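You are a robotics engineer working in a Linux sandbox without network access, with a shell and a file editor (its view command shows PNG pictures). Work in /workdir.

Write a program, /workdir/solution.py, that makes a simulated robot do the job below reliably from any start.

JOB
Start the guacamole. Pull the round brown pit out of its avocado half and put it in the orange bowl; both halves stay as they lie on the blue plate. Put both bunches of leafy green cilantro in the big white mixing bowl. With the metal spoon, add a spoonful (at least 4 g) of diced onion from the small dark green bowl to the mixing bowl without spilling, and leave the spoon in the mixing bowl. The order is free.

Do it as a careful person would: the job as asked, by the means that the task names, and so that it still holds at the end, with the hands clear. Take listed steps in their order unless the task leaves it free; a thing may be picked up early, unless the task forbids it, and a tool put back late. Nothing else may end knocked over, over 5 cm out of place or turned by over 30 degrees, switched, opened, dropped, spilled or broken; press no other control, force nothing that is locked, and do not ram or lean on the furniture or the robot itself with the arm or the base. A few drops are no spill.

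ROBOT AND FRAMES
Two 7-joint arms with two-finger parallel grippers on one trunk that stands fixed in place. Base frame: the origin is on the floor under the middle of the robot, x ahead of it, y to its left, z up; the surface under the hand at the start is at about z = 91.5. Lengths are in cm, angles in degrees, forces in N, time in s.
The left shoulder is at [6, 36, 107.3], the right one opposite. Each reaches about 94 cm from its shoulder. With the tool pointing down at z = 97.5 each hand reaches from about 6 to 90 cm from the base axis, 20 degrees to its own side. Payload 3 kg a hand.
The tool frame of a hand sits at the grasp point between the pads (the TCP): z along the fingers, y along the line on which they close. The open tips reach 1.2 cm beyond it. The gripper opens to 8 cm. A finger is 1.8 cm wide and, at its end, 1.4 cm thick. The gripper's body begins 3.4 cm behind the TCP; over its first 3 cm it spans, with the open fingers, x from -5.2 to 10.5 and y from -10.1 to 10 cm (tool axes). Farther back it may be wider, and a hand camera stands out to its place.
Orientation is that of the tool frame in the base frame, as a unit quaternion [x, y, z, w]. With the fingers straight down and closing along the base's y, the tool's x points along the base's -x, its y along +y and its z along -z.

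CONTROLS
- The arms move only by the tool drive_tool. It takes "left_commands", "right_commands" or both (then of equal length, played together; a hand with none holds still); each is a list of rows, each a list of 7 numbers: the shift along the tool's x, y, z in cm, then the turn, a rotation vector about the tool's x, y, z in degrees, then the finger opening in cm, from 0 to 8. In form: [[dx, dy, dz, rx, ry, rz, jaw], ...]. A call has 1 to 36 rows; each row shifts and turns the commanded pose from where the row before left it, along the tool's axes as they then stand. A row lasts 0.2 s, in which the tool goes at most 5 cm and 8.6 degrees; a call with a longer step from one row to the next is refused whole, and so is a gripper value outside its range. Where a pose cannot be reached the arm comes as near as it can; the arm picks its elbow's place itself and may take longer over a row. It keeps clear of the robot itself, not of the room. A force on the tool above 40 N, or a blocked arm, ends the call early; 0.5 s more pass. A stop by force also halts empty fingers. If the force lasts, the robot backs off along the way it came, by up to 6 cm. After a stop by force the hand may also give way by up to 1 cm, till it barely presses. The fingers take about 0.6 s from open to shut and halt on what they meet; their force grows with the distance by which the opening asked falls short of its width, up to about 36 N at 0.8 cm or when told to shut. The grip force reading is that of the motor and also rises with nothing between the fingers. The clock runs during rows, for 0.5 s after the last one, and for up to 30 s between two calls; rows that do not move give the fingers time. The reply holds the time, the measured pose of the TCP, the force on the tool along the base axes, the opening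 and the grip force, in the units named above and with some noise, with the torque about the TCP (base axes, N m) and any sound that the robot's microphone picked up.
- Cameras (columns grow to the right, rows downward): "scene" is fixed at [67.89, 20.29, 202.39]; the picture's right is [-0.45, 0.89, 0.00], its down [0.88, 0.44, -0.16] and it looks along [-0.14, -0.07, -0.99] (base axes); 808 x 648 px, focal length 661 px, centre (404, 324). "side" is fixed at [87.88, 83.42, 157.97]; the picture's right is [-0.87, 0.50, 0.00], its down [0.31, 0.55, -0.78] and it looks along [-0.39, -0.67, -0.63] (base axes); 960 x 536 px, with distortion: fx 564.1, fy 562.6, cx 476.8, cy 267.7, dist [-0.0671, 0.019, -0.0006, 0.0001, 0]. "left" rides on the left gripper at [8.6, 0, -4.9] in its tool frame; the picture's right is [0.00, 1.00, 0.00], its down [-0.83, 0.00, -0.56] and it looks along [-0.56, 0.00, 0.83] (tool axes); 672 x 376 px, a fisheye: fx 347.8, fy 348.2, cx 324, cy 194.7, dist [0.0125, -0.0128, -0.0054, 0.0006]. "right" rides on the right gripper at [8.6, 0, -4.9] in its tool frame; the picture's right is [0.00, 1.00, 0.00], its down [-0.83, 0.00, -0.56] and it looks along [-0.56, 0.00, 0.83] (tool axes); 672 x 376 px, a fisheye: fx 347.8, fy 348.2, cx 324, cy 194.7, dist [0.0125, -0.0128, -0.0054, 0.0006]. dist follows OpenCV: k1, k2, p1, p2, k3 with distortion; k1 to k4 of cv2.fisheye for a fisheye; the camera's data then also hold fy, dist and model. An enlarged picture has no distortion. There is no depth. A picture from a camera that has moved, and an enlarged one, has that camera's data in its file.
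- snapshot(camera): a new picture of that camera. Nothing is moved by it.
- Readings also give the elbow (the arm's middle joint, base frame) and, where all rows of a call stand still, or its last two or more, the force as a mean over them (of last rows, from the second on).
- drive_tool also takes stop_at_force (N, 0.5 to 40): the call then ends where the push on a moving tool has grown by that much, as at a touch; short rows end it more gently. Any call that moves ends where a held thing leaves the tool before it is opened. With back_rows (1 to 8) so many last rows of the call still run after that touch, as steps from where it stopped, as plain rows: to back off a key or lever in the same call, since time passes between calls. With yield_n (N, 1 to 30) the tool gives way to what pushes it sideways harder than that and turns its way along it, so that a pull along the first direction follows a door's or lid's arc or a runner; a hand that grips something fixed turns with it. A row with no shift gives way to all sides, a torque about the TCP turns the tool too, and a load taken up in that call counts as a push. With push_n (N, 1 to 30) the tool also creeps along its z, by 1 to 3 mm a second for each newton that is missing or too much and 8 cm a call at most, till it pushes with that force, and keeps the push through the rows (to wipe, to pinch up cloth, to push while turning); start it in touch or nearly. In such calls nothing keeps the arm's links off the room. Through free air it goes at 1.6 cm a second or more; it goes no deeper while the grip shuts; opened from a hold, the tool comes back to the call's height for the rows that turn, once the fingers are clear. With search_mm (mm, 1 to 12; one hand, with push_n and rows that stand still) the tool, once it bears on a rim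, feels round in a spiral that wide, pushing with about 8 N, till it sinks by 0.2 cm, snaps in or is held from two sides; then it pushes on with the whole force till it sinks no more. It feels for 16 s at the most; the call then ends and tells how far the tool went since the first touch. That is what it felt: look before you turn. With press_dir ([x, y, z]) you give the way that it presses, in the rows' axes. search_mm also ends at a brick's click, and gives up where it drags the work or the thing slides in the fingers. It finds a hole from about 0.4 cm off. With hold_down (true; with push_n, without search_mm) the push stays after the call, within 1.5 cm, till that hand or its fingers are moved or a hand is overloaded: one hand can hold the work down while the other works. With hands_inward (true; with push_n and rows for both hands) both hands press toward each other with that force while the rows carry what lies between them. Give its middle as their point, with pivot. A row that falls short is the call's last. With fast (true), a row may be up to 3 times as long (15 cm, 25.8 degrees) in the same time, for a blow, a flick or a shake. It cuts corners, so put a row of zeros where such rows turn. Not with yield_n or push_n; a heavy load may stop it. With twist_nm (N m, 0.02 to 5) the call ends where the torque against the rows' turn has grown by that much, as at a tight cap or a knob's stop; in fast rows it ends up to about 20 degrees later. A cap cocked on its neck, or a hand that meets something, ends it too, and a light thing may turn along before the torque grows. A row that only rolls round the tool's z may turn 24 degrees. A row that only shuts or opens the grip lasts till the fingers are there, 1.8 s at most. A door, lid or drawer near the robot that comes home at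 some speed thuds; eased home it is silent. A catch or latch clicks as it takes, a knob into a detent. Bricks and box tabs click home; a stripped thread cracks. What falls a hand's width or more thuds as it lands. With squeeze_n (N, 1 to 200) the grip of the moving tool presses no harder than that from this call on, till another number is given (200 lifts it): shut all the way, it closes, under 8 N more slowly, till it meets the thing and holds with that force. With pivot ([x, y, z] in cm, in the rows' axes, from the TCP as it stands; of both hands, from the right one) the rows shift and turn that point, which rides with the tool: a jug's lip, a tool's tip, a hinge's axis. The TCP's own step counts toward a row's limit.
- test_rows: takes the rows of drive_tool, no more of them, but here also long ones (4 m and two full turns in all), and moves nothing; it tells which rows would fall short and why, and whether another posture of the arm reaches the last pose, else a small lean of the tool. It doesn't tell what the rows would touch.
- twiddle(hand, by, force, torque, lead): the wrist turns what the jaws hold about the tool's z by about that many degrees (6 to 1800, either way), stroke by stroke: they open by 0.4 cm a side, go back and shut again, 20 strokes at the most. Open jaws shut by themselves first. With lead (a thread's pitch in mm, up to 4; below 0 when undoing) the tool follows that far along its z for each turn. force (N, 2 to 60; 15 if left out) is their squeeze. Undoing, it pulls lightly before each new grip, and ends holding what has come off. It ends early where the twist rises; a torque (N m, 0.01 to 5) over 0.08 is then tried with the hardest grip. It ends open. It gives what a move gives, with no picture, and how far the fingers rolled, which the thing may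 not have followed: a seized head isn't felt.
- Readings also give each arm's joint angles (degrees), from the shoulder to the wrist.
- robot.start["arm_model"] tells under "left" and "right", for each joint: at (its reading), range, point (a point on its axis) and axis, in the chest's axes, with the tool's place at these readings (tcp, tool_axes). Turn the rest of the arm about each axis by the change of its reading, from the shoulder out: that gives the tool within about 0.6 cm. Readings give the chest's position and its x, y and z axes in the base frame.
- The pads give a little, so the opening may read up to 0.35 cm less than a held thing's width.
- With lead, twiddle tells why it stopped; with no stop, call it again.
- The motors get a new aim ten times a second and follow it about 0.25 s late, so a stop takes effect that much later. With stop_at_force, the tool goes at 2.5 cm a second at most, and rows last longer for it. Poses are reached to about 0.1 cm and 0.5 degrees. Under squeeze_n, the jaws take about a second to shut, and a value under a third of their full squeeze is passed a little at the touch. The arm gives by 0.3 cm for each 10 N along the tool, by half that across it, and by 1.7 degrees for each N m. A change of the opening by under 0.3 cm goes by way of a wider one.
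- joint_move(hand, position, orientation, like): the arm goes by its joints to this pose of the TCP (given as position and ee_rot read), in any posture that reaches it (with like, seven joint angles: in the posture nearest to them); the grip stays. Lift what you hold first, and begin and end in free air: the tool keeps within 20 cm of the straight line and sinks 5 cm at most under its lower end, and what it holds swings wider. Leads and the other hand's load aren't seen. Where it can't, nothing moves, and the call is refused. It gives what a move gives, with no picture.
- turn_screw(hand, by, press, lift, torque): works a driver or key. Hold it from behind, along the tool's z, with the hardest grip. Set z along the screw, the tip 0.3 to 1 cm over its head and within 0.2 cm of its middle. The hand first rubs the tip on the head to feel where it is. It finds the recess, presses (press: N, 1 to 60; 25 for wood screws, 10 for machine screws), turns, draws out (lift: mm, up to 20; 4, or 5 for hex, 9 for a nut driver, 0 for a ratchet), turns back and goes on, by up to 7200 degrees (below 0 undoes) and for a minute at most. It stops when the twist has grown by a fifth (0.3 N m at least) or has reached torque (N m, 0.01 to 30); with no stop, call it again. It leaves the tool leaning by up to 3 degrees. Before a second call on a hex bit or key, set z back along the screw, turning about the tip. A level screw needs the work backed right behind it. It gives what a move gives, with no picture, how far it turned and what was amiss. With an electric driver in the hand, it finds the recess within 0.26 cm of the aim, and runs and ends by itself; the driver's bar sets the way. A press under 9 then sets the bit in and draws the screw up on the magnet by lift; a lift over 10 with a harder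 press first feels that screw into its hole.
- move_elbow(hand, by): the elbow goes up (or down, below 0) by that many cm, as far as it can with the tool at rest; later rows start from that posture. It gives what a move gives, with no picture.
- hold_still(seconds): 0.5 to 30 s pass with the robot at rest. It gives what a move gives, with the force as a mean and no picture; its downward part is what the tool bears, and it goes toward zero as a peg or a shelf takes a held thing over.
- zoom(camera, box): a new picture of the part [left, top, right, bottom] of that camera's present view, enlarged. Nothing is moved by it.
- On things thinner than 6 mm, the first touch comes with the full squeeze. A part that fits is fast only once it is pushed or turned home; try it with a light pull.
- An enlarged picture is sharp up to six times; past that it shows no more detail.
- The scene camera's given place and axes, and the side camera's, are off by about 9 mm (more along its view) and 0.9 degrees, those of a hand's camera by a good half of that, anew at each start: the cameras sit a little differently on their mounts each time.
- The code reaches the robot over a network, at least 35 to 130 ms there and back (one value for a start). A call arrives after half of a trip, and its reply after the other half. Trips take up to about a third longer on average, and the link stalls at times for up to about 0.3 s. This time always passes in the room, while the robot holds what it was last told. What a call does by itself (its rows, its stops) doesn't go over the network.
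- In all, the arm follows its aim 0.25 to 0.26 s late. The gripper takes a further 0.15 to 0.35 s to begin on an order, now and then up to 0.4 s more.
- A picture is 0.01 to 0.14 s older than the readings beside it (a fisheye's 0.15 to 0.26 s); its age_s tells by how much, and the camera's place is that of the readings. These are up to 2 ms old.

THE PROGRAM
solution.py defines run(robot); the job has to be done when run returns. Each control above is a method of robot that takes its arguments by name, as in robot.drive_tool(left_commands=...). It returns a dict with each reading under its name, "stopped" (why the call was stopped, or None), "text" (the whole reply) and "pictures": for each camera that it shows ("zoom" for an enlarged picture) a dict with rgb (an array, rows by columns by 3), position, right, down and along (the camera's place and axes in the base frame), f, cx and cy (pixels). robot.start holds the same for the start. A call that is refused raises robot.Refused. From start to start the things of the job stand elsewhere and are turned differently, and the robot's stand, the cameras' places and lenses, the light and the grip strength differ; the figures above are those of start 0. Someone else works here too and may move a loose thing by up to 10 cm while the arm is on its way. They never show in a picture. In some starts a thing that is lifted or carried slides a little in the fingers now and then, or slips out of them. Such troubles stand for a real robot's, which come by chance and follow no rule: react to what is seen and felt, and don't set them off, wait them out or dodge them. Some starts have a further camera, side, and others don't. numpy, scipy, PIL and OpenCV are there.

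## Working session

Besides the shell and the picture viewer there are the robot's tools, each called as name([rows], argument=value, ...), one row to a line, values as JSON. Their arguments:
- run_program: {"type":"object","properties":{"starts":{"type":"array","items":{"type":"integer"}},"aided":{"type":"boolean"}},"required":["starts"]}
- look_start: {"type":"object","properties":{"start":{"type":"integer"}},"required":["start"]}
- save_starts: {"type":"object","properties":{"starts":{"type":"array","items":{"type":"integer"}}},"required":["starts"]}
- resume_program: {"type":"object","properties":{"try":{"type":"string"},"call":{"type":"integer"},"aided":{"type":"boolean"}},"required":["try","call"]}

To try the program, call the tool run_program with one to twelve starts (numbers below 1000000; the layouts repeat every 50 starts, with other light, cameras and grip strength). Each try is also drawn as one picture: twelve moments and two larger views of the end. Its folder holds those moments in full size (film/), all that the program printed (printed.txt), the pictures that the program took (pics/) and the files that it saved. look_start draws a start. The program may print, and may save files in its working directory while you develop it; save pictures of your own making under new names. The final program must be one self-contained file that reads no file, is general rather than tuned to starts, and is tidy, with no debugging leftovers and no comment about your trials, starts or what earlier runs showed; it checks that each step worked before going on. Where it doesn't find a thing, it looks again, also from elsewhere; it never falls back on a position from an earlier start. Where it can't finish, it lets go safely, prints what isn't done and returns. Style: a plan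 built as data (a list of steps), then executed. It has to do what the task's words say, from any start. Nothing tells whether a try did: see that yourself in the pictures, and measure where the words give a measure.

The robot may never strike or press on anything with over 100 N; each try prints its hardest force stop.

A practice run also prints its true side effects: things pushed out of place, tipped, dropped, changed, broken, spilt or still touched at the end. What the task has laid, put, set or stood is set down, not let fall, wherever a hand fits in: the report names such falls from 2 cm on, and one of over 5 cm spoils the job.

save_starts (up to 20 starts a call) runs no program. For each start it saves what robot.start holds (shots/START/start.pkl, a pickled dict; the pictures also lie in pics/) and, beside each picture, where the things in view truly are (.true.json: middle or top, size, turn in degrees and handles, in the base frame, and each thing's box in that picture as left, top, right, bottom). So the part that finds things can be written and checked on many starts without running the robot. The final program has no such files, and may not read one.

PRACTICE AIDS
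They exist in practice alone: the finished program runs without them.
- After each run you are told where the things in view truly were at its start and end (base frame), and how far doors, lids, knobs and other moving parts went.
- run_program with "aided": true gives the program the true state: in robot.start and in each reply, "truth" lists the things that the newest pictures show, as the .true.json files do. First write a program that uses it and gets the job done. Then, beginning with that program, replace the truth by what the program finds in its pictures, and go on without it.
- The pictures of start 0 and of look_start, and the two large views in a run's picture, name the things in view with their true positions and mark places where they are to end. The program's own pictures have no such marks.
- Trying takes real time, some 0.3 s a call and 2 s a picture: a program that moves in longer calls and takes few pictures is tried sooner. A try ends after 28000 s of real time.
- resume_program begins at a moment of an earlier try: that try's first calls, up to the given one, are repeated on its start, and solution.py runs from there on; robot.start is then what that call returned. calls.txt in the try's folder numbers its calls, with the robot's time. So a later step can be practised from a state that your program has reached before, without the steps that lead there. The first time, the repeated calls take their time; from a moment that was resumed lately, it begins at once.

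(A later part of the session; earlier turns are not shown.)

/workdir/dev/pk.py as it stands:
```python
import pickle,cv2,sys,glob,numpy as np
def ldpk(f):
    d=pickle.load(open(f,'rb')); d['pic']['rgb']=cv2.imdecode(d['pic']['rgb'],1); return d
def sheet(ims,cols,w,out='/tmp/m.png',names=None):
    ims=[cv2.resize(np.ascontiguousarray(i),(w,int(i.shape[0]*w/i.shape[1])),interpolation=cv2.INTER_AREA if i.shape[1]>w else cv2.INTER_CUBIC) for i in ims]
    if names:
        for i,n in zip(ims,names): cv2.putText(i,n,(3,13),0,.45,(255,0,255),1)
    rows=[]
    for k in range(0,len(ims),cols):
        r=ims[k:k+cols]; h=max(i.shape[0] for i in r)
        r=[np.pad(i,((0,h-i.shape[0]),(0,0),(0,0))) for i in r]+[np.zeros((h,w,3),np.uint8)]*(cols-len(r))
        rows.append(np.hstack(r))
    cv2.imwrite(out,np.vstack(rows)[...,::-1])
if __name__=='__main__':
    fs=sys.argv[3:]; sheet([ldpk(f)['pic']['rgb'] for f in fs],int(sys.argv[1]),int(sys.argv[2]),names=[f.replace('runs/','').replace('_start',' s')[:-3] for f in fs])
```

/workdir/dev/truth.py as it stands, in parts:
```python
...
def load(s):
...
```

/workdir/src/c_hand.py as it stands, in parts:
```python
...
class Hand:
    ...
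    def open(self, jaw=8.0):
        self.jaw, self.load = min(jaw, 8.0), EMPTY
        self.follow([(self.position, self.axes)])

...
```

```bash
cd /workdir && sed -n 980,1440p solution.py
```

```text
                seen = self.places[name]
                turned = abs(wrap(seen.yaw - expected.yaw))
                if apart(seen.centre, expected.centre) < slack and turned < 12:
                    return seen
        raise Failed(f"the {name} can't be pinned down")

    def look_down_on(self, name, distance):
        """Finds a thing exactly from straight above, and leaves the camera there."""
        hand = self.hand
        self.approach(name, lambda thing: hand.view_pose(
            thing.centre, hand.outward(thing.centre) + 10 * hand.sign, CAMERA_TILT, distance), 4)
        return hand.picture

    def use(self, hand):
        """Gives the counter to this hand and, the first time, measures how its camera sits."""
        for other in self.hands:
            if other is not hand:
                other.park()
        self.hand = hand
        for shift in (0, 10):
            if hand.mount is None:
                spot = self.at("onion bowl") + shift * heading(
                    bearing(self.at("orange bowl") - self.at("onion bowl")))
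                across, views = heading(hand.outward(spot) + 90), []
                for turn, tilt, aside, distance in ((180, 0, -6, 30), (180, 0, 6, 30),
                                                    (100, 17, 0, 25), (20, 34, 0, 28)):
                    hand.aim(spot + aside * across, hand.outward(spot) + hand.sign * turn,
                             tilt, distance)
                    hand.settle()
                    views.append((hand.look(), hand.measured()[1]))
                hand.mount = camera_mount(views, spot)
                hand.balance = hand.balance * colour_balance(views, spot)
        if hand.mount is None:
            hand.mount = np.zeros(6)
        return hand

    def find_things(self):
        self.survey("mixing bowl", "onion bowl", "orange bowl", wanted=self.finders)

    def things_are_found(self):
        return all(name in self.places for name in ("mixing bowl", "onion bowl", "orange bowl"))

    # ------------------------------------------------------------ the pit

    def take_pit(self):
        self.survey("plate", "pit")
        hand = self.use(self.nearest("mixing bowl"))
        bowl = self.at("mixing bowl")
        hand.jaw = 4.2 if self.at("pit")[2] == PIT_SEATED else 5.5
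        pit = self.approach("pit", lambda pit: (
            pit.centre + up(9), bearing(pit.centre - bowl) + 8, 0), 0.8).centre
        seated = pit[2] == PIT_SEATED
        hand.move(pit + up(3.6))
        hand.settle()
        hand.lower(pit[2] + 0.3 * seated, 3, 0.3)
        if hand.position[2] > pit[2] + 1.5 or pit_in_line(hand.look(), pit) is None:
            raise Failed("the pit isn't between the fingers")
        if seated:
            hand.move(hand.position - up(0.15))
        hand.grip(PIT, 2.6, 3.9)
        self.known.discard("pit")
        before = flesh_round(hand.look(), pit)
        hand.move(hand.position + up(2), pace=0.5)
        hand.check_hold()
        after = flesh_round(hand.look(), pit + up(2))
        if seated and np.sum(before & after) > 0.7 * np.sum(before | after):
            hand.lower(hand.source[0][2], 3)
            hand.open(4.2)
            raise Failed("the avocado half came up with the pit")

    def put_pit(self):
        hand = self.hand
        yaw = hand.yaw
        bowl = self.approach("orange bowl", lambda bowl: (bowl.centre + up(13), yaw, 0), 3.5).centre
        hand.check_hold()
        hand.move(bowl + up(6.5), pace=2)
        hand.lower(COUNTER + 2, 3)
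        if hand.position[2] > COUNTER + 5:
            raise Failed("the pit touched something above the bowl's floor")
        hand.open(4.5)
        hand.rise(COUNTER + 13)

    def pit_is_in_bowl(self):
        picture = self.look_down_on("orange bowl", 27)
        pit = find_pit(picture, self.at("orange bowl"), 6)
        return bool(pit) and apart(pit.centre, self.at("orange bowl")) < 4.5

    # ------------------------------------------------------------ the spoon

    def gap_to_bowls(self, place, box):
        return min(box_gap(place, box, self.at(name)) - room for name, room in BOWL_ROOM.items())

    def room_for_grip(self, spoon):
        """The least room that the bowls and the arm's range leave the leaning hand at the spoon."""
        hand = self.hand
        skew = max(hand.skew(spoon.centre, spoon.yaw + margin, SPOON_TILT) for margin in (-6, 6))
        wrist = spoon.centre - 15 * heading(spoon.yaw)
        return min(2.0 - 0.3 * skew, apart(wrist, hand.shoulder) - 30.5,
                   self.gap_to_bowls(spoon, LEANING_HAND))

    def room_to_lie(self, spoon, clutter):
        return min(self.gap_to_bowls(spoon, LYING_SPOON), box_gap(spoon, LYING_SPOON, clutter) - 2)

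    def hover_over_spoon(self):
        self.hand.jaw = 3.0
        return self.approach("spoon", lambda spoon: (
            point_on(spoon, SPOON_GRIP) + up(12), spoon.yaw, SPOON_TILT), 1.0)

    def descend_on_spoon(self, point, yaw, tilt):
        """Lowers the fingers to the point or to a touch. Returns how far above it they end."""
        hand = self.hand
        if hand.skew(point, yaw, tilt) > 4:
            raise Failed("the wrist doesn't turn as far as the spoon lies")
        hand.travel(point + up(4), yaw, tilt)
        hand.settle()
        if not hand.lower(point[2], 3, 0.3) and hand.measured()[0][2] > point[2] + 0.08:
            hand.settle()
        return hand.position[2] - point[2]

    def grip_spoon(self, load, point, yaw, tilt, narrowest):
        if self.descend_on_spoon(point, yaw, tilt) > 0.5:
            raise Failed("the hand touched something on its way down to the spoon")
        self.hand.grip(load, narrowest, 1.4)

    def level_spoon(self, spoon):
        """Presses lightly on the flat handle; gripped aslant, it would flip on edge."""
        hand = self.hand
        hand.jaw = 0.0
        height = self.descend_on_spoon(point_on(spoon, SPOON_GRIP), spoon.yaw, SPOON_TILT)
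        hand.move(hand.position + up(1.5), pace=0.4)
        if not 0.4 < height < 1.5:
            raise Failed("the fingertips didn't meet the spoon's handle")

    def best_lie(self, spoon, clutter):
        """A handier lie for the spoon nearby, and the hand's yaw at the start of the way there."""
        hand, bowl = self.hand, self.at("mixing bowl")
        firsts = [hand.wound(spoon.centre, yaw, 0) for yaw in (spoon.yaw, spoon.yaw + 180)
                  if hand.skew(spoon.centre, yaw, 0) < 1]
        choices = []
        for first, x, y, yaw in product(firsts, range(-8, 9, 2), range(-8, 9, 2), range(0, 360, 6)):
            centre = spoon.centre + [x, y, 0]
            last = hand.wound(centre, yaw, 0)
            lie = Found(centre, spoon.yaw + last - first)
            room = min(1.5, self.room_for_grip(lie), self.room_to_lie(lie, clutter))
            crowded = sum(max(0, 11 - box_gap(place, UPRIGHT_HAND, bowl))
                          for place in (Found(spoon.centre, first), Found(centre, last)))
            effort = 0.05 * np.hypot(x, y) + 0.002 * abs(last - first)
            choices.append((room - crowded - effort, lie, first))
        return max(choices, key=lambda choice: choice[0])[1:]

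    def move_spoon(self, spoon):
        """Lays the spoon in a handier place with an upright hand, which clears the small bowls."""
        hand = self.hand
        outward = hand.outward(spoon.centre)
        hand.aim(spoon.centre - 6 * heading(outward), outward + 10 * hand.sign, CAMERA_TILT, 38)
        clutter = clutter_round(hand.look(), spoon)
        lie, first = self.best_lie(spoon, clutter)
        shift, turn = lie.centre - spoon.centre, lie.yaw - spoon.yaw
        way = [Found(spoon.centre + shift * f, spoon.yaw + turn * f) for f in np.linspace(0, 1, 15)]
        carry = hand.move if all(self.room_to_lie(on, clutter) > -1 for on in way) else hand.travel
        neck, goal = point_on(spoon, SPOON_NECK), point_on(lie, SPOON_NECK)
        hand.travel(neck + up(11), first, 0)
        self.grip_spoon(LEVEL_SPOON, neck, first, 0, 0.25)
        hand.move(neck + up(2), pace=0.7)
        carry(goal + up(2), first + turn, 0)
        hand.check_hold()
        hand.lower(goal[2] + 0.1, 3, 0.3)
        hand.open(3.0)
        self.places["spoon"] = lie

    def take_spoon(self):
        self.survey("spoon")
        hand = self.use(self.nearest("mixing bowl"))
        self.look_down_on("onion bowl", 28)
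        spoon = self.hover_over_spoon()
        for _ in range(3):
            if self.room_for_grip(spoon) > 0.4:
                break
            self.move_spoon(spoon)
            spoon = self.hover_over_spoon()
        self.level_spoon(spoon)
        spoon = self.hover_over_spoon()
        self.grip_spoon(BARE_SPOON, point_on(spoon, SPOON_GRIP), spoon.yaw, SPOON_TILT, 0.55)
        self.choose_course()
        self.known.discard("spoon")
        self.seat = Seat()
        hand.move(hand.position + up(3), pace=1)

    def choose_course(self):
        """The way that the spoon and the bunches point in the mixing bowl."""
        bowl, onion = self.at("mixing bowl"), self.at("onion bowl")
        hand = self.nearest("mixing bowl")
        other = self.nearest("cilantro") if "cilantro" in self.places else hand

        def cost(yaw):
            fine = (abs(wrap(yaw - bearing(bowl - onion))) <= 75,
                    apart(onion - 22 * heading(yaw), hand.shoulder) > 40,
                    hand.can_turn_to(onion, yaw), hand.can_turn_to(bowl, yaw),
                    other.can_turn_to(bowl, yaw))
            return abs(wrap(yaw - other.outward(bowl))) + 1000 * fine.count(False)

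        self.course = min(range(-180, 180, 2), key=cost)

    def spoon_pose(self, bowl, ahead, height, dip, roll=0):
        """The hand's position and axes that bring the spoon's tip there."""
        level = axes(self.course, dip, roll)
        tip = bowl + heading(self.course) * ahead + up(height)
        return (tip - level @ (SPOON_TIP - SPOON_GRIP + [self.seat.slide, 0, 0]),
                level @ tool_axes(0, SPOON_TILT + self.seat.sag))

    def spoon_stand(self, bowl, ahead, height, dip):
        """The same as a position, yaw and tilt."""
        position = self.spoon_pose(bowl, ahead, height, dip)[0]
        return position, self.course, SPOON_TILT + self.seat.sag - dip

    def sweep(self, bowl, path, rows, **options):
        """Leads the spoon's tip along a path. Returns True if a touch asked for ended it."""
        if np.linalg.norm(self.spoon_stand(bowl, *path[0])[0] - self.hand.position) > 0.3:
            self.hand.move(*self.spoon_stand(bowl, *path[0]))
        poses = [self.spoon_pose(bowl, *point) for point in smooth_path(path, rows)]
        return self.hand.follow(poses, **options)

    def hold_spoon_over(self, name, stand, aside=0.0):
        """Holds the spoon over a bowl, or beside it for a free view. Returns the bowl's place."""
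        def pose_for(bowl):
            poses = [self.spoon_stand(bowl.centre + side * heading(self.course + 90), *stand)
                     for side in (aside, -aside)]
            return min(poses, key=lambda pose: abs(apart(pose[0], self.hand.shoulder) - 50))

        bowl = self.approach(name, pose_for, 3.5).centre
        self.hand.check_hold()
        return bowl

    def measure_seat(self):
        """Sees against the white of the mixing bowl how the spoon sits. True if it sits firmly."""
        hand = self.hand
        self.hold_spoon_over("mixing bowl", OVER_BOWL)
        seat = spoon_seat(hand.picture, *hand.measured())
        if seat is None:
            return False
        self.seat = seat._replace(sag=min(seat.sag, 20))
        return (abs(seat.slide) < 2 and abs(seat.sag) < 12 and abs(seat.roll) < 9
                and hand.width > hand.source[3] - 0.09)

    def scoop(self):
        """Takes a spoonful and shakes what lies loose back into the bowl. False if hindered."""
        hand = self.hand
        bowl = self.hold_spoon_over("onion bowl", PAST_BOWL, 7.5)
        if (self.sweep(bowl, DIVE, 10, stop_at_force=6)
                or self.sweep(bowl, SCOOP, 28, stop_at_force=6)):
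            hand.move(*self.spoon_stand(bowl, -1.0, 7.0, 58), pace=0.8)
            return False
        hand.follow([self.spoon_pose(bowl, *SCOOP[-1][:2], dip, roll) for dip, roll in SHAKE])
        hand.load = FULL_SPOON
        hand.move(*self.spoon_stand(bowl, *CARRY))
        return True

    def pour(self):
        hand = self.hand
        bowl = self.hold_spoon_over("mixing bowl", CARRY)
        position, yaw, tilt = self.spoon_stand(bowl, *POUR[-1])
        spot = bowl + np.clip(hand.within_reach(position, yaw, tilt) - position, -3.2, 3.2)
        if self.sweep(spot, POUR, 26, stop_at_force=6):
            hand.move(*self.spoon_stand(spot, -1.0, 6.0, 60), pace=0.8)
        hand.load = BARE_SPOON
        self.sweep(spot, WITHDRAW, 10)

    def measure_onion(self):
        bowl = self.hold_spoon_over("mixing bowl", PAST_BOWL, 8)
        self.onion = onion_area(self.hand.look_closely(bowl + up(1), 7.5), bowl)

    def add_onion(self):
        hand = self.hand
        for _ in range(5):
            if self.onion >= ENOUGH_ONION:
                return
            if not self.measure_seat():
                hand.load = LOOSE_SPOON
                hand.put_back()
                raise Failed("the spoon isn't firm in the fingers")
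            if self.scoop():
                self.pour()
                self.measure_onion()
        if self.onion < ENOUGH_ONION:
            raise Failed("too little onion has reached the mixing bowl")

    def leave_spoon(self):
        hand = self.hand
        self.measure_seat()
        self.sweep(self.at("mixing bowl"), LAY, 18, stop_at_force=3)
        if hand.position[2] > COUNTER + 11:
            raise Failed("the spoon touched something above the bowl's floor")
        hand.open(2.2)
        hand.move(hand.position + up(5), pace=1)

    def onion_and_spoon_are_in_bowl(self):
        if self.onion < ENOUGH_ONION:
            return False
        hand = self.hand
        bowl = self.approach("mixing bowl", lambda bowl: hand.view_pose(
            bowl.centre + up(3), self.course, 30, 24), 4).centre
        return spoon_leans_in(hand.picture, bowl, self.course)

    # ------------------------------------------------------------ the cilantro

    def straddle(self, bunch, tilt, z):
        """Brings the open fingers down beside a bunch, a little aside if one lands on top."""
        hand = self.hand
        for aside in (0, 0.6, -0.6, 1.3, -1.3):
            hand.move(at_height(point_on(bunch, [0, aside, 0]), BUNCH_GRIP + 6.5), bunch.yaw, tilt)
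            for force in (3, 6):
                if hand.position[2] > z + 0.3:
                    hand.lower(z, force)
            if hand.position[2] < BUNCH_GRIP + 0.9:
                return
            hand.rise(BUNCH_GRIP + 6.5)
        raise Failed("the fingers don't get down beside the cilantro")

    def take_bunch(self):
        self.survey("cilantro")
        hand = self.use(self.nearest("cilantro"))
        if self.course is None:
            self.choose_course()
        tilt = np.clip(hand.least_tilt(self.at("mixing bowl") + up(11), self.course) + 9, 25, 35)
        hand.jaw = 8.0
        bunch = self.approach("cilantro", lambda bunch: (at_height(bunch.centre, COUNTER + 20),
                                                         bunch.yaw, tilt), 1.5)
        above = hand.picture
        hand.move(at_height(bunch.centre, BUNCH_GRIP + 6.5), bunch.yaw, tilt)
        hand.settle()
        leaves = at_height(point_on(bunch, [4, 0, 0]), BUNCH_GRIP + 2)
        if not still_there(above, hand.look(), leaves):
            raise Failed("the cilantro is no longer under the hand")
        self.straddle(bunch, tilt, BUNCH_GRIP - BOARD * lies_on_counter(above, bunch.centre))
        hand.grip(BUNCH, 4.0, 7.2, force=BUNCH_SQUEEZE)
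        self.known.discard("cilantro")
        hand.move(at_height(hand.position, BUNCH.lane), pace=1.5)
        hand.check_hold()

    def ease_stems_off_rim(self):
        hand = self.hand
        hand.move(hand.position + up(0.4))
        hand.move(hand.position + 1.2 * heading(self.course), pace=0.3, stop_at_force=3)
        hand.lower(COUNTER + 8, 3, 0.4)

    def put_bunch(self, side):
        hand = self.hand

        def pose_over(aside, bowl):
            position = at_height(bowl.centre + axes(self.course) @ [-2.5, aside, 0], BUNCH.lane)
            return position, self.course, max(hand.least_tilt(position, self.course),
                                              hand.source[2] - 20)

        bowl = self.approach("mixing bowl", partial(pose_over, 8 * hand.sign), 3.5)
        hand.travel(*pose_over(3 * side, bowl))
        hand.check_hold()
        hand.lower(COUNTER + 8, 3, 0.5)
        for _ in range(2):
            if hand.position[2] > COUNTER + 11.7:
                self.ease_stems_off_rim()
        hand.lower(COUNTER + 7.5, 3, 0.2)
        for _ in range(3):
            hand.move(hand.position - up(0.1))
            if hand.reading("force")[2] > 1.2:
                break
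        self.release_bunch()

    def release_bunch(self):
        """Opens the fingers and draws them off, a little aside if the bunch comes along."""
        hand = self.hand
        hand.open()
        spot, back = hand.position, up(0.7) - 1.7 * hand.axes[:, 2]
        for aside in (1.5, -1.5, 0):
            hand.move(spot + 0.5 * back, pace=0.6)
            before = hand.look()
            hand.move(spot + 1.5 * back, pace=0.6)
            if not rides_along(before, hand.look()):
                break
            hand.move(spot, pace=0.5, stop_at_force=3)
            hand.move(spot + aside * hand.axes[:, 1], pace=0.3, stop_at_force=3)
        hand.move(spot + 3.3 * back, pace=1.2)

    def bunches_are_in_bowl(self, count):
        hand = self.hand
        bowl = self.approach("mixing bowl", lambda bowl: hand.view_pose(
            bowl.centre + up(8), hand.outward(bowl.centre) + 5 * hand.sign, 45, 25), 4).centre
        return leaf_area(hand.picture, bowl) > LEAF_COVER[count]

    # ------------------------------------------------------------ after trouble

    def free_hand(self):
        """Opens fingers that have lost their load and lifts the hand clear."""
        hand = self.hand
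        self.known -= {"pit", "spoon", "cilantro"}
        hand.wait()
        if not hand.holds():
            hand.open(max(hand.jaw, hand.width + 1.5))
        hand.rise(hand.lane)
        if hand.twist > 70:
            hand.park()

    def let_go(self):
        if self.hand.holds():
            self.hand.put_back()
        self.free_hand()


# ---------------------------------------------------------------- the plan

Step = namedtuple("Step", "goal take then check")
TRIES = 10


def make_plan(job):
    return [
        Step("finding the bowls", job.find_things, [], job.things_are_found),
        Step("the pit in the orange bowl", job.take_pit, [job.put_pit], job.pit_is_in_bowl),
        Step("a spoonful of onion and the spoon in the mixing bowl", job.take_spoon,
             [job.add_onion, job.leave_spoon], job.onion_and_spoon_are_in_bowl),
        Step("the first bunch of cilantro in the mixing bowl", job.take_bunch,
             [partial(job.put_bunch, 1)], partial(job.bunches_are_in_bowl, 1)),
        Step("the second bunch of cilantro in the mixing bowl", job.take_bunch,
             [partial(job.put_bunch, -1)], partial(job.bunches_are_in_bowl, 2)),
    ]


def carry_out(job, step):
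    """Tries a step until its check passes. Returns whether it did."""
    troubles = (Failed, job.robot.Refused)
    for _ in range(TRIES):
        try:
            if not job.hand.holds():
                step.take()
            for action in step.then:
                action()
        except troubles as trouble:
            print(f"Trouble with {step.goal}: {trouble}.")
            with suppress(*troubles):
                job.free_hand()
        with suppress(*troubles):
            if not job.hand.holds() and step.check():
                return True
    with suppress(*troubles):
        job.let_go()
    return False


def run(robot):
    job = Job(robot)
    plan = make_plan(job)
    undone = []
    for step in plan:
        possible = step is plan[0] or job.things_are_found()
        if not (possible and carry_out(job, step)):
            undone.append(step.goal)
    for hand in job.hands:
        with suppress(Failed, robot.Refused):
            hand.park()
    print(f"Not done: {'; '.join(undone)}." if undone else "Every step is done and checked.")
```

View /workdir/runs/049_start221/film.png

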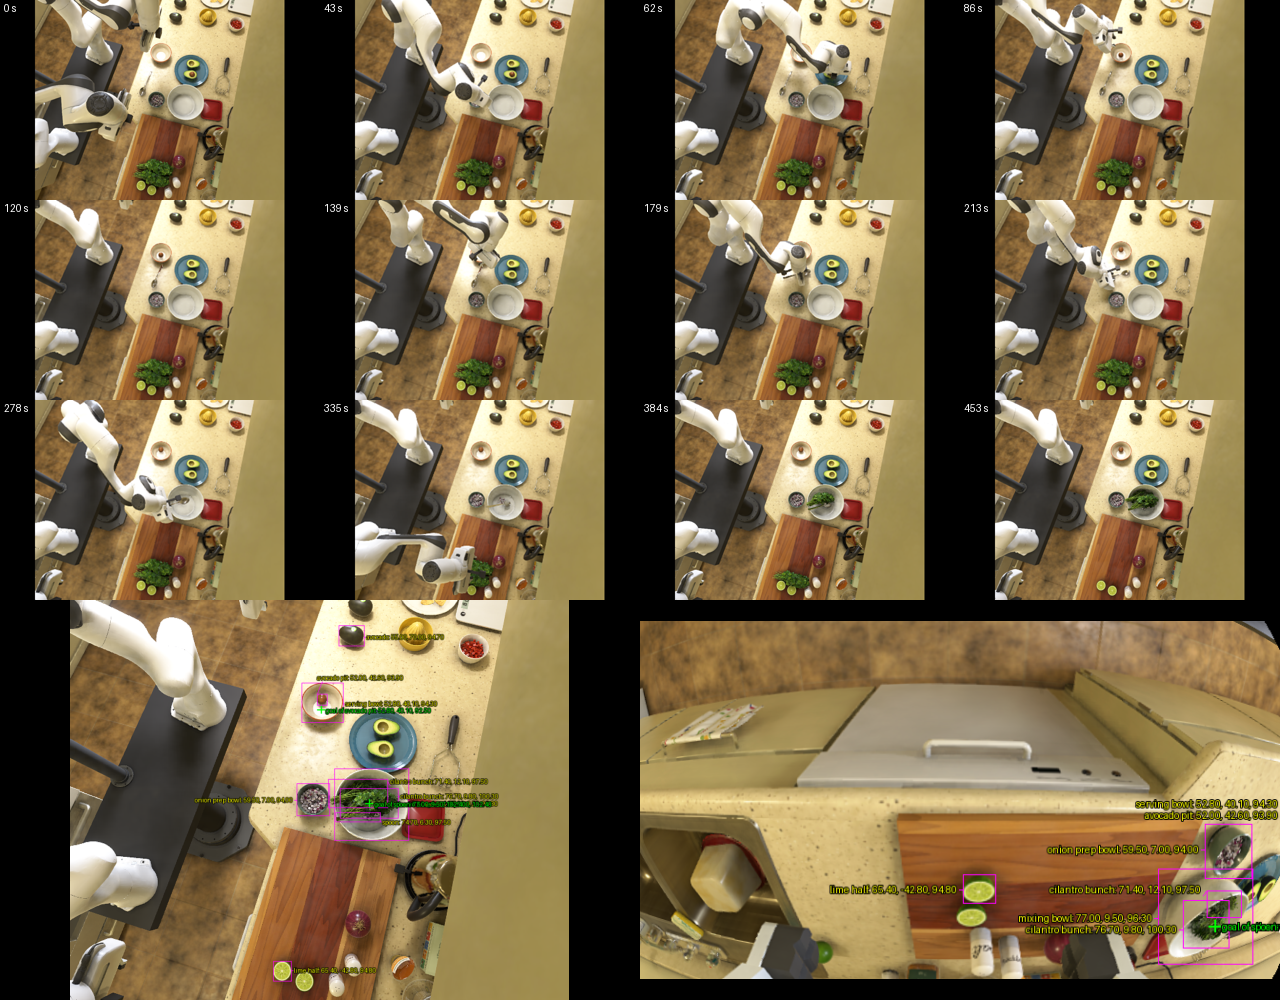

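View /workdir/runs/049_start219/film.png

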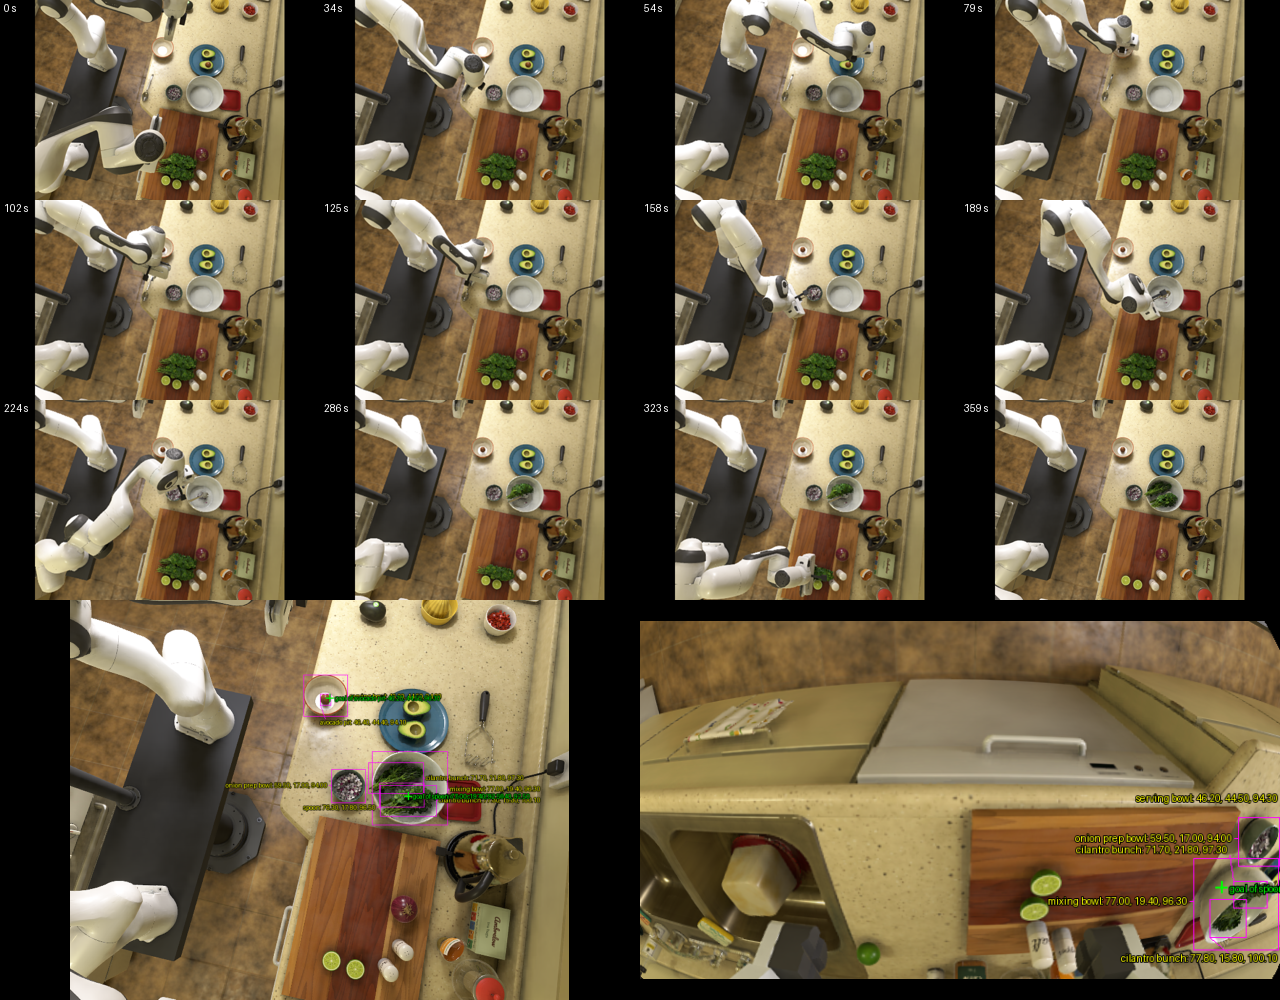

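```bash
cd /workdir && head -c 1500 runs/049_start219/calls.txt; echo; echo ...; sed -n 100,135p runs/049_start219/calls.txt | cut -c1-260; ls runs/049_start219/pics | tr '\n' ' '
```

```text
1 2.6 s drive_tool
2 3.8 s joint_move
3 7.4 s drive_tool
4 9.0 s joint_move
5 9.1 s snapshot
6 33.8 s drive_tool
7 34.8 s drive_tool
8 34.9 s snapshot
9 36.9 s drive_tool
10 37.9 s drive_tool
11 38.0 s snapshot
12 41.8 s drive_tool
13 42.8 s drive_tool
14 42.9 s snapshot
15 43.7 s drive_tool
16 47.5 s drive_tool
17 48.5 s drive_tool
18 48.6 s snapshot
19 54.0 s drive_tool
20 54.1 s snapshot
21 55.4 s drive_tool
22 55.5 s snapshot
23 56.8 s drive_tool
24 57.8 s drive_tool
25 61.0 s drive_tool
26 61.1 s snapshot
27 61.9 s drive_tool
28 63.6 s drive_tool
29 64.4 s drive_tool
30 64.5 s snapshot
31 66.5 s drive_tool
32 66.5 s snapshot
33 68.2 s drive_tool
34 72.5 s drive_tool
35 72.6 s snapshot
36 74.8 s drive_tool
37 77.5 s drive_tool
38 78.7 s drive_tool
39 80.3 s drive_tool
40 81.5 s drive_tool
41 85.3 s drive_tool
42 85.4 s snapshot
43 88.6 s drive_tool
44 88.7 s snapshot
45 96.6 s drive_tool
46 98.8 s drive_tool
47 98.9 s snapshot
48 101.8 s drive_tool
49 101.9 s snapshot
50 105.6 s drive_tool
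51 106.6 s drive_tool
52 110.1 s drive_tool
53 112.1 s drive_tool
54 114.1 s drive_tool
55 114.2 s snapshot
56 117.8 s drive_tool
57 118.8 s drive_tool
58 122.8 s drive_tool
59 124.0 s drive_tool
60 124.8 s drive_tool
61 126.4 s drive_tool
62 128.8 s drive_tool
63 136.6 s drive_tool
64 137.6 s drive_tool
65 137.7 s snapshot
66 141.3 s drive_tool
67 144.8 s drive_tool
68 144.8 s snapshot
69 146.9 s drive_tool
70 150.7 s drive_tool
71 157.7 s drive_tool
72 160.7 s drive_tool
73 163.5 s dr
...
100 223.9 s drive_tool
101 224.9 s drive_tool
102 225.0 s snapshot
103 225.8 s drive_tool
104 229.6 s drive_tool
105 230.6 s drive_tool
106 230.7 s snapshot
107 234.6 s drive_tool
108 234.7 s snapshot
109 238.3 s drive_tool
110 238.4 s snapshot
111 241.9 s drive_tool
112 242.9 s drive_tool
113 243.0 s snapshot
114 243.8 s drive_tool
115 248.4 s drive_tool
116 251.2 s drive_tool
117 252.0 s drive_tool
118 252.8 s drive_tool
119 255.5 s drive_tool
120 259.9 s drive_tool
121 260.0 s snapshot
122 261.7 s move_elbow
123 264.3 s drive_tool
124 268.5 s drive_tool
125 269.8 s drive_tool
126 270.6 s drive_tool
127 271.6 s drive_tool
128 273.6 s hold_still
129 274.9 s drive_tool
130 276.0 s drive_tool
131 277.6 s drive_tool
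132 277.7 s snapshot
133 285.5 s drive_tool
134 287.1 s joint_move
135 287.2 s snapshot
000_left.json 000_left.png 000_right.json 000_right.png 000_scene.json 000_scene.png 000_side.json 000_side.png 006_scene.json 006_scene.png 010_left.json 010_left.png 013_left.json 013_left.png 017_left.json 017_left.png 022_left.json 022_left.png 025_left.json 025_left.png 027_left.json 027_left.png 032_left.json 032_left.png 036_left.json 036_left.png 039_left.json 039_left.png 043_left.json 043_left.png 052_left.json 052_left.png 054_left.json 054_left.png 058_left.json 058_left.png 061_left.json 061_left.png 068_left.json 068_left.png 081_left.json 081_left.png 085_left.json 085_left.png 094_left.json 094_left.png 101_left.json 101_left.png 102_zoom.json 102_zoom.png 106_left.json 106_left.png 113_left.json 113_left.png 119_right.json 119_right.png 122_right.json 122_right.png 126_right.json 126_right.png 130_right.json 130_right.png 132_right.json 132_right.png 135_right.json 135_right.png 138_right.json 138_right.png 147_right.json 147_right.png 159_right.json 159_right.png 163_scene.json 163_scene.png 166_right.json 166_right.png 168_right.json 168_right.png 171_right.json 171_right.png 179_right.json 179_right.png 187_right.json 187_right.png 189_right.json 189_right.png 192_right.json 192_right.png 
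```

```bash
cd /workdir && sed -n 28,95p runs/049_start221/calls.txt | cut -c1-220; ls runs/049_start221/pics | tr '\n' ' '; ls dev; cat build.sh
```

```text
28 64.3 s drive_tool
29 65.2 s drive_tool
30 65.2 s snapshot
31 67.2 s drive_tool
32 67.3 s snapshot
33 68.9 s drive_tool
34 72.6 s drive_tool
35 72.7 s snapshot
36 74.8 s drive_tool
37 77.5 s drive_tool
38 79.3 s drive_tool
39 80.9 s drive_tool
40 82.1 s drive_tool
41 86.2 s drive_tool
42 86.3 s snapshot
43 89.7 s drive_tool
44 89.8 s snapshot
45 97.7 s drive_tool
46 100.0 s drive_tool
47 100.1 s snapshot
48 103.7 s drive_tool
49 104.7 s drive_tool
50 108.6 s drive_tool
51 110.6 s drive_tool
52 112.7 s hold_still
53 113.8 s drive_tool
54 115.8 s drive_tool
55 120.0 s drive_tool
56 120.1 s snapshot
57 131.0 s drive_tool
58 131.1 s snapshot
59 139.0 s drive_tool
60 141.4 s drive_tool
61 141.4 s snapshot
62 144.3 s drive_tool
63 152.1 s drive_tool
64 153.7 s drive_tool
65 153.8 s snapshot
66 160.7 s drive_tool
67 162.2 s drive_tool
68 163.2 s drive_tool
69 167.2 s drive_tool
70 168.5 s drive_tool
71 169.3 s drive_tool
72 170.9 s drive_tool
73 172.8 s drive_tool
74 179.0 s drive_tool
75 181.6 s drive_tool
76 183.0 s drive_tool
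77 184.9 s drive_tool
78 191.9 s drive_tool
79 192.0 s snapshot
80 195.7 s drive_tool
81 196.7 s drive_tool
82 200.3 s drive_tool
83 202.2 s drive_tool
84 204.2 s drive_tool
85 204.3 s snapshot
86 208.0 s drive_tool
87 208.9 s drive_tool
88 212.9 s drive_tool
89 213.9 s drive_tool
90 215.1 s drive_tool
91 215.8 s drive_tool
92 217.4 s drive_tool
93 219.8 s drive_tool
94 223.8 s drive_tool
95 223.8 s snapshot
000_left.json 000_left.png 000_right.json 000_right.png 000_scene.json 000_scene.png 000_side.json 000_side.png 006_scene.json 006_scene.png 010_left.json 010_left.png 013_left.json 013_left.png 017_left.json 017_left.png 022_left.json 022_left.png 025_left.json 025_left.png 027_left.json 027_left.png 032_left.json 032_left.png 036_left.json 036_left.png 039_left.json 039_left.png 043_left.json 043_left.png 052_left.json 052_left.png 054_left.json 054_left.png 058_left.json 058_left.png 070_scene.json 070_scene.png 073_left.json 073_left.png 077_left.json 077_left.png 082_left.json 082_left.png 100_left.json 100_left.png 107_left.json 107_left.png 118_left.json 118_left.png 122_left.json 122_left.png 130_left.json 130_left.png 137_left.json 137_left.png 138_zoom.json 138_zoom.png 141_left.json 141_left.png 148_left.json 148_left.png 152_scene.json 152_scene.png 156_right.json 156_right.png 159_right.json 159_right.png 162_right.json 162_right.png 166_right.json 166_right.png 169_right.json 169_right.png 172_right.json 172_right.png 180_right.json 180_right.png 187_right.json 187_right.png 189_right.json 189_right.png 194_right.json 194_right.png 196_scene.json 196_scene.png 199_right.json 199_right.png 202_right.json 202_right.png 210_right.json 210_right.png 217_right.json 217_right.png 219_right.json 219_right.png 222_right.json 222_right.png __pycache__
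e_tr.py
ed.py
env.py
exp.sh
im.py
lib.py
m1.png
m2.png
mont.py
ortho.py
pk.py
s.sh
scoop1.py
sp.py
stub.py
sum.py
tail.py
truth.py
#!/bin/bash
cd /workdir
python3 - "$1" <<'P'
import sys,re
parts=[open(f'src/{n}.py').read().strip('\n') for n in 'a_base b0_util b1_calib b2_find b3_herb c_hand d_job'.split()]
s='\n\n\n'.join(parts)+'\n'
if sys.argv[1]=='final':
    s=''.join(l for l in s.splitlines(True) if 'DEBUG' not in l).replace('column, row, v in','column, row, _ in')
else: s+=open('dev/tail.py').read()
open('solution.py','w').write(s)
P
python3 -c "import ast;ast.parse(open('solution.py').read())" && wc -l solution.py
```

```bash
cd /workdir && cat > /tmp/rel.py <<'E'
import json,glob,sys,numpy as np
for run in sys.argv[1:]:
    print(run)
    for f in sorted(glob.glob(f'runs/{run}/pics/*_right.json')+glob.glob(f'runs/{run}/pics/*_left.json')):
        d=json.load(open(f))
        n=int(f.split('/')[-1][:3])
        if n<120: continue
        r,dn,al=[np.array(d[k]) for k in('right','down','along')]
        # tool axes
        y=r; x=-0.83*dn-0.56*al; z=-0.56*dn+0.83*al
        tcp=np.array(d['position'])-8.6*x+4.9*z
        print('  ',f.split('/')[-1],np.round(tcp-[0,0,91.5],1),'tilt',round(np.degrees(np.arcsin(x[2])),0))
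E
python3 /tmp/rel.py 048_start208 048_start212 049_start214; cat dev/im.py; cat dev/tail.py
```

```text
048_start208
   121_left.json [63.2 17.5 14.4] tilt 33.0
   126_left.json [64.3  7.3 14.5] tilt 33.0
   133_left.json [69.2 12.2 18.6] tilt 30.0
   137_right.json [52.9  1.7 20. ] tilt 0.0
   141_right.json [44.5 10.3 20. ] tilt -0.0
   144_right.json [54.7 11.4 16.8] tilt 17.0
   148_right.json [50.5  9.9 19.2] tilt 33.0
   151_right.json [ 64.  -21.2  20.1] tilt 25.0
   153_right.json [ 63.9 -24.8  20.2] tilt 25.0
   156_right.json [ 63.6 -24.6  12.6] tilt 25.0
   164_right.json [74.9  6.2 18. ] tilt 15.0
   173_right.json [68.  15.5 10.9] tilt 14.0
   175_right.json [67.7 15.3 13.4] tilt 14.0
   179_right.json [65.9 10.7 23.1] tilt 44.0
   185_right.json [ 64.5 -29.9  20. ] tilt 24.0
   187_right.json [ 63.9 -33.   20. ] tilt 25.0
   190_right.json [ 64.2 -33.2  12.6] tilt 25.0
   198_right.json [74.9  6.  18. ] tilt 15.0
   205_right.json [71.3 10.7 11.7] tilt 14.0
   208_right.json [71.1 10.3 14.1] tilt 14.0
   211_right.json [65.5 10.8 23. ] tilt 45.0
048_start212
   124_left.json [68.6  3.9 14.7] tilt 40.0
   132_left.json [68.9 13.6 14.4] tilt 37.0
   136_left.json [69.1  3.5 14.4] tilt 37.0
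   143_left.json [74.3  7.2 18.2] tilt 30.0
   151_right.json [57.2 -3.  20. ] tilt -0.0
   154_right.json [49.7  6.5 20.1] tilt -0.0
   157_right.json [59.9  6.4 16.7] tilt 17.0
   161_right.json [55.6  5.4 19.1] tilt 34.0
   164_right.json [ 68.5 -30.9  20.2] tilt 28.0
   166_right.json [ 69.4 -29.2  20.2] tilt 28.0
   169_right.json [ 69.4 -29.4  12.6] tilt 28.0
   177_right.json [79.6  1.  18. ] tilt 18.0
   187_right.json [73.5 11.3 10.2] tilt 19.0
   189_right.json [73.  11.  12.5] tilt 19.0
   193_right.json [70.8  6.7 23.1] tilt 45.0
   198_right.json [ 68.8 -39.5  20.3] tilt 29.0
   200_right.json [ 69.8 -38.   20.2] tilt 29.0
   203_right.json [ 69.4 -37.9  12.5] tilt 29.0
   211_right.json [79.6  1.1 18.2] tilt 19.0
   218_right.json [76.5  5.9 12.2] tilt 18.0
   220_right.json [76.   5.7 14.5] tilt 18.0
   224_right.json [70.6  6.6 23.1] tilt 45.0
049_start214
   124_left.json [64.   8.  14.2] tilt 35.0
   131_left.json [69.3 12.3 18.4] tilt 30.0
   137_right.json [52.9  1.9 20. ] tilt -0.0
   140_right.json [44.4 10.5 20. ] tilt -0.0
   143_right.json [54.8 11.5 16.7] tilt 17.0
   148_right.json [50.5 10.1 19.2] tilt 34.0
   150_right.json [ 62.2 -26.2  20. ] tilt 25.0
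   152_right.json [ 63.7 -24.5  20. ] tilt 25.0
   155_right.json [ 63.7 -24.4  12.6] tilt 25.0
   163_right.json [74.8  6.5 18.1] tilt 15.0
   171_right.json [68.1 15.8 10.7] tilt 15.0
   173_right.json [67.8 15.5 13. ] tilt 15.0
   177_right.json [65.6 10.9 22.9] tilt 45.0
   183_right.json [ 62.6 -34.2  20. ] tilt 25.0
   185_right.json [ 63.8 -32.8  20. ] tilt 25.0
   188_right.json [ 63.9 -32.6  12.6] tilt 25.0
   196_right.json [74.6  6.2 18.1] tilt 14.0
   210_right.json [73.4 12.3 13.3] tilt 14.0
   212_right.json [73.1 12.  15.7] tilt 14.0
   215_right.json [65.6 10.9 23. ] tilt 45.0
import sys; sys.path.insert(0,'/workdir/dev')
from pk import *
fs=sys.argv[3:]; sheet([cv2.imread(f)[...,::-1] for f in fs],int(sys.argv[1]),int(sys.argv[2]),names=[f.replace('runs/','').replace('_start',' s')[:-4] for f in fs])


# ---- development only: records pictures and notes
import pickle, sys as _sys
np.set_printoptions(precision=2, suppress=True, linewidth=200)
DEBUG = []
def _log(*a): print(*a, file=open('log.txt', 'a'))
class _Rec:
    def __init__(s, robot): s.r = robot; s.start = robot.start; s.Refused = robot.Refused; s.T = {}; s.n = 0; s.read = robot.start; s.job = None; s.calls = 0
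    def __getattr__(s, k):
        f = getattr(s.r, k)
        def call(**kw):
            r = f(**kw); s.calls += 1
            fr = _sys._getframe(1); names = []; hand = None
            while fr:
                me = fr.f_locals.get('self')
                if isinstance(me, Job): s.job = me
                if isinstance(me, Hand) and hand is None: hand = me
                if isinstance(me, (Job, Hand)): names.append(fr.f_code.co_name)
                fr = fr.f_back
            if 'left_position' in r: s.read = r
            T = r.get('truth') or []
            if isinstance(T, dict): T = T['things']
            if k in ('snapshot', 'zoom'):
                new = {}
                for t in T: new.setdefault(t['name'], []).append(t)
                s.T.update(new); s.n += 1; p = list(r['pictures'].values())[0]
                tag = '-'.join([n for n in names[::-1] if n not in ('look', 'sight', 'approach', 'wide_views', 'hold_spoon_over')][:2])
                pickle.dump({'pic': {**p, 'rgb': cv2.imencode('.png', p['rgb'])[1]}, 'cam': kw['camera'], 'T': dict(s.T), 'mount': hand.mount if hand else None,
                             'read': {a: b for a, b in s.read.items() if a.startswith(('left_', 'right_'))}}, open(f'v{s.n:02d}_{tag}.pk', 'wb'))
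                _log(f'#{s.calls} v{s.n:02d}', tag)
            elif hand:
                g = lambda n: r[f'{hand.side}_{n}']
                _log(f'#{s.calls}', r['time_s'], '<'.join(n for n in names if n != 'follow'), np.array(g('position')), 'w', g('gripper_width'), 'F', g('force'), np.round(g('joint angles')).astype(int), r['stopped'] or '', [(a, r[a]) for a in r if 'reach' in a or 'sound' in a or 'heard' in a] or '')
            return r
        return call
_NAMES = {'pit': 'avocado pit', 'onion bowl': 'onion prep bowl', 'orange bowl': 'serving bowl', 'cilantro': 'cilantro bunch'}
def DEBUG_NOTE(job, name, value):
    T = job.robot.T.get(_NAMES.get(name, name))
    extra = ''
    if T and isinstance(value, Found):
        t = min(T, key=lambda t: apart(t['centre'], value.centre)); extra = f"err {(value.centre - t['centre'])[:2]} yaw {t['yaw']}"
    _log('    NOTE', name, value, extra, DEBUG[-1:] ); DEBUG.clear()
_run = run
def run(robot):
    _run(_Rec(robot))
```

```bash
cd /workdir && cat > /tmp/rel2.py <<'E'
import json,glob,sys,numpy as np
for run in sorted(glob.glob('runs/04[6-9]_*')):
    P=[]
    for f in sorted(glob.glob(f'{run}/pics/*_right.json')+glob.glob(f'{run}/pics/*_left.json')):
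        d=json.load(open(f))
        r,dn,al=[np.array(d[k]) for k in('right','down','along')]
        x=-0.83*dn-0.56*al; z=-0.56*dn+0.83*al
        tcp=np.array(d['position'])-8.6*x+4.9*z-[0,0,91.5]
        P.append((tcp,np.degrees(np.arcsin(x[2])),f))
    out=[]
    for i in range(2,len(P)-1):
        a,b=P[i],P[i+1]
        if 2.0<b[0][2]-a[0][2]<2.7 and np.hypot(*(a[0]-b[0])[:2])<1.2 and abs(a[1]-b[1])<2 and a[0][2]>7.5 and a[0][2]<16:
            out.append(f"{a[0][2]-1.18:5.1f} (tilt {a[1]:3.0f}, took {P[i-2][1]:3.0f})")
    print(run[5:],' | '.join(out))
E
python3 /tmp/rel2.py
```

```text
046_start106   9.2 (tilt  15, took  25) |   9.2 (tilt  15, took  25)
046_start110   9.3 (tilt  26, took  35) |  10.9 (tilt  25, took  35)
046_start120   9.2 (tilt  11, took  25) |   9.2 (tilt  11, took  25)
046_start123   9.4 (tilt  26, took  35) |  10.4 (tilt  26, took  35)
046_start126   9.6 (tilt  26, took  35) |  10.6 (tilt  25, took  35)
046_start128   9.2 (tilt  25, took  35) |  10.6 (tilt  25, took  35)
046_start129   9.5 (tilt  17, took  28) |  10.1 (tilt  18, took  28)
046_start131   9.3 (tilt  25, took  35) |  10.6 (tilt  25, took  35)
046_start133   9.3 (tilt  26, took  35) |  10.5 (tilt  26, took  35)
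046_start139   9.3 (tilt  18, took  28) |  10.3 (tilt  18, took  28)
046_start141  10.7 (tilt  36, took  35) |  10.9 (tilt  36, took  35)
046_start76   9.3 (tilt  26, took  35) |  10.5 (tilt  26, took  35)
047_start106   8.9 (tilt  15, took  25) |  10.5 (tilt  14, took  25)
047_start120   9.2 (tilt  11, took  25) |  10.5 (tilt  11, took  25)
047_start156   9.4 (tilt  15, took  25) |  10.8 (tilt  13, took  25)
047_start160   9.6 (tilt  27, took  35) |  10.5 (tilt  26, took  35)
047_start170   9.3 (tilt  10, took  25) |  10.2 (tilt  11, took  25)
047_start175   9.9 (tilt  21, took  34) |  10.5 (tilt  23, took  34)
047_start176   9.2 (tilt  26, took  35) |  10.6 (tilt  25, took  35)
047_start179   9.3 (tilt  18, took  29) |  10.7 (tilt  17, took  28)
047_start180   9.9 (tilt  25, took  35) |  11.2 (tilt  26, took  34)
047_start181   9.5 (tilt  26, took  35) |  10.6 (tilt  26, took  35)
047_start186  10.4 (tilt   5, took  25) |  10.5 (tilt   6, took  25)
047_start196   9.2 (tilt  15, took  26) |  10.7 (tilt  13, took  25)
048_start200  10.5 (tilt  35, took  35) |  10.9 (tilt  35, took  35)
048_start201   9.3 (tilt  15, took  25) |  10.9 (tilt  13, took  25)
048_start202   9.0 (tilt  36, took  35) |  10.5 (tilt  36, took  35)
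048_start203   9.3 (tilt  26, took  35) |  10.4 (tilt  26, took  35)
048_start204   9.3 (tilt  18, took  29) |  10.3 (tilt  17, took  29)
048_start205   9.7 (tilt   5, took  25) |  10.8 (tilt   5, took  25)
048_start206   9.6 (tilt  14, took  25) |  11.0 (tilt  13, took  25)
048_start207  10.4 (tilt  12, took  25) |  11.1 (tilt  12, took  25)
048_start208   9.7 (tilt  14, took  25) |  10.6 (tilt  14, took  25)
048_start209  10.6 (tilt  36, took  35) |  11.3 (tilt  36, took  35)
048_start211   9.2 (tilt  18, took  30) |  10.6 (tilt  18, took  29)
048_start212   9.0 (tilt  19, took  28) |  11.0 (tilt  18, took  29)
049_start213   9.5 (tilt   5, took  25) |  10.1 (tilt   5, took  25)
049_start214   9.5 (tilt  15, took  25) |  12.2 (tilt  14, took  25)
049_start215   9.0 (tilt  26, took  35) |  10.5 (tilt  26, took  35)
049_start216   9.8 (tilt  15, took  26) |  10.1 (tilt  15, took  25)
049_start217   9.5 (tilt  36, took  35) |  11.3 (tilt  35, took  35)
049_start218  10.6 (tilt  36, took  35) |  10.7 (tilt  34, took  35)
049_start219 
049_start221   9.1 (tilt  17, took  28) |  10.7 (tilt  17, took  28)
049_start222   9.5 (tilt  24, took  35) |  10.6 (tilt  26, took  34)
049_start224   9.4 (tilt  26, took  35) |  10.5 (tilt  26, took  35)
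049_start227   8.8 (tilt  15, took  25) |  11.7 (tilt  14, took  25)
049_start228   9.4 (tilt  26, took  35) |  10.8 (tilt  25, took  35)
```

```bash
cd /workdir && python3 dev/im.py 4 400 runs/048_start208/pics/{164,173,175,179}_right.png runs/048_start212/pics/{177,187,189,193}_right.png runs/049_start214/pics/{163,171,173,177}_right.png runs/048_start212/pics/{211,218,220,224}_right.png
```

```text
(no output)
```

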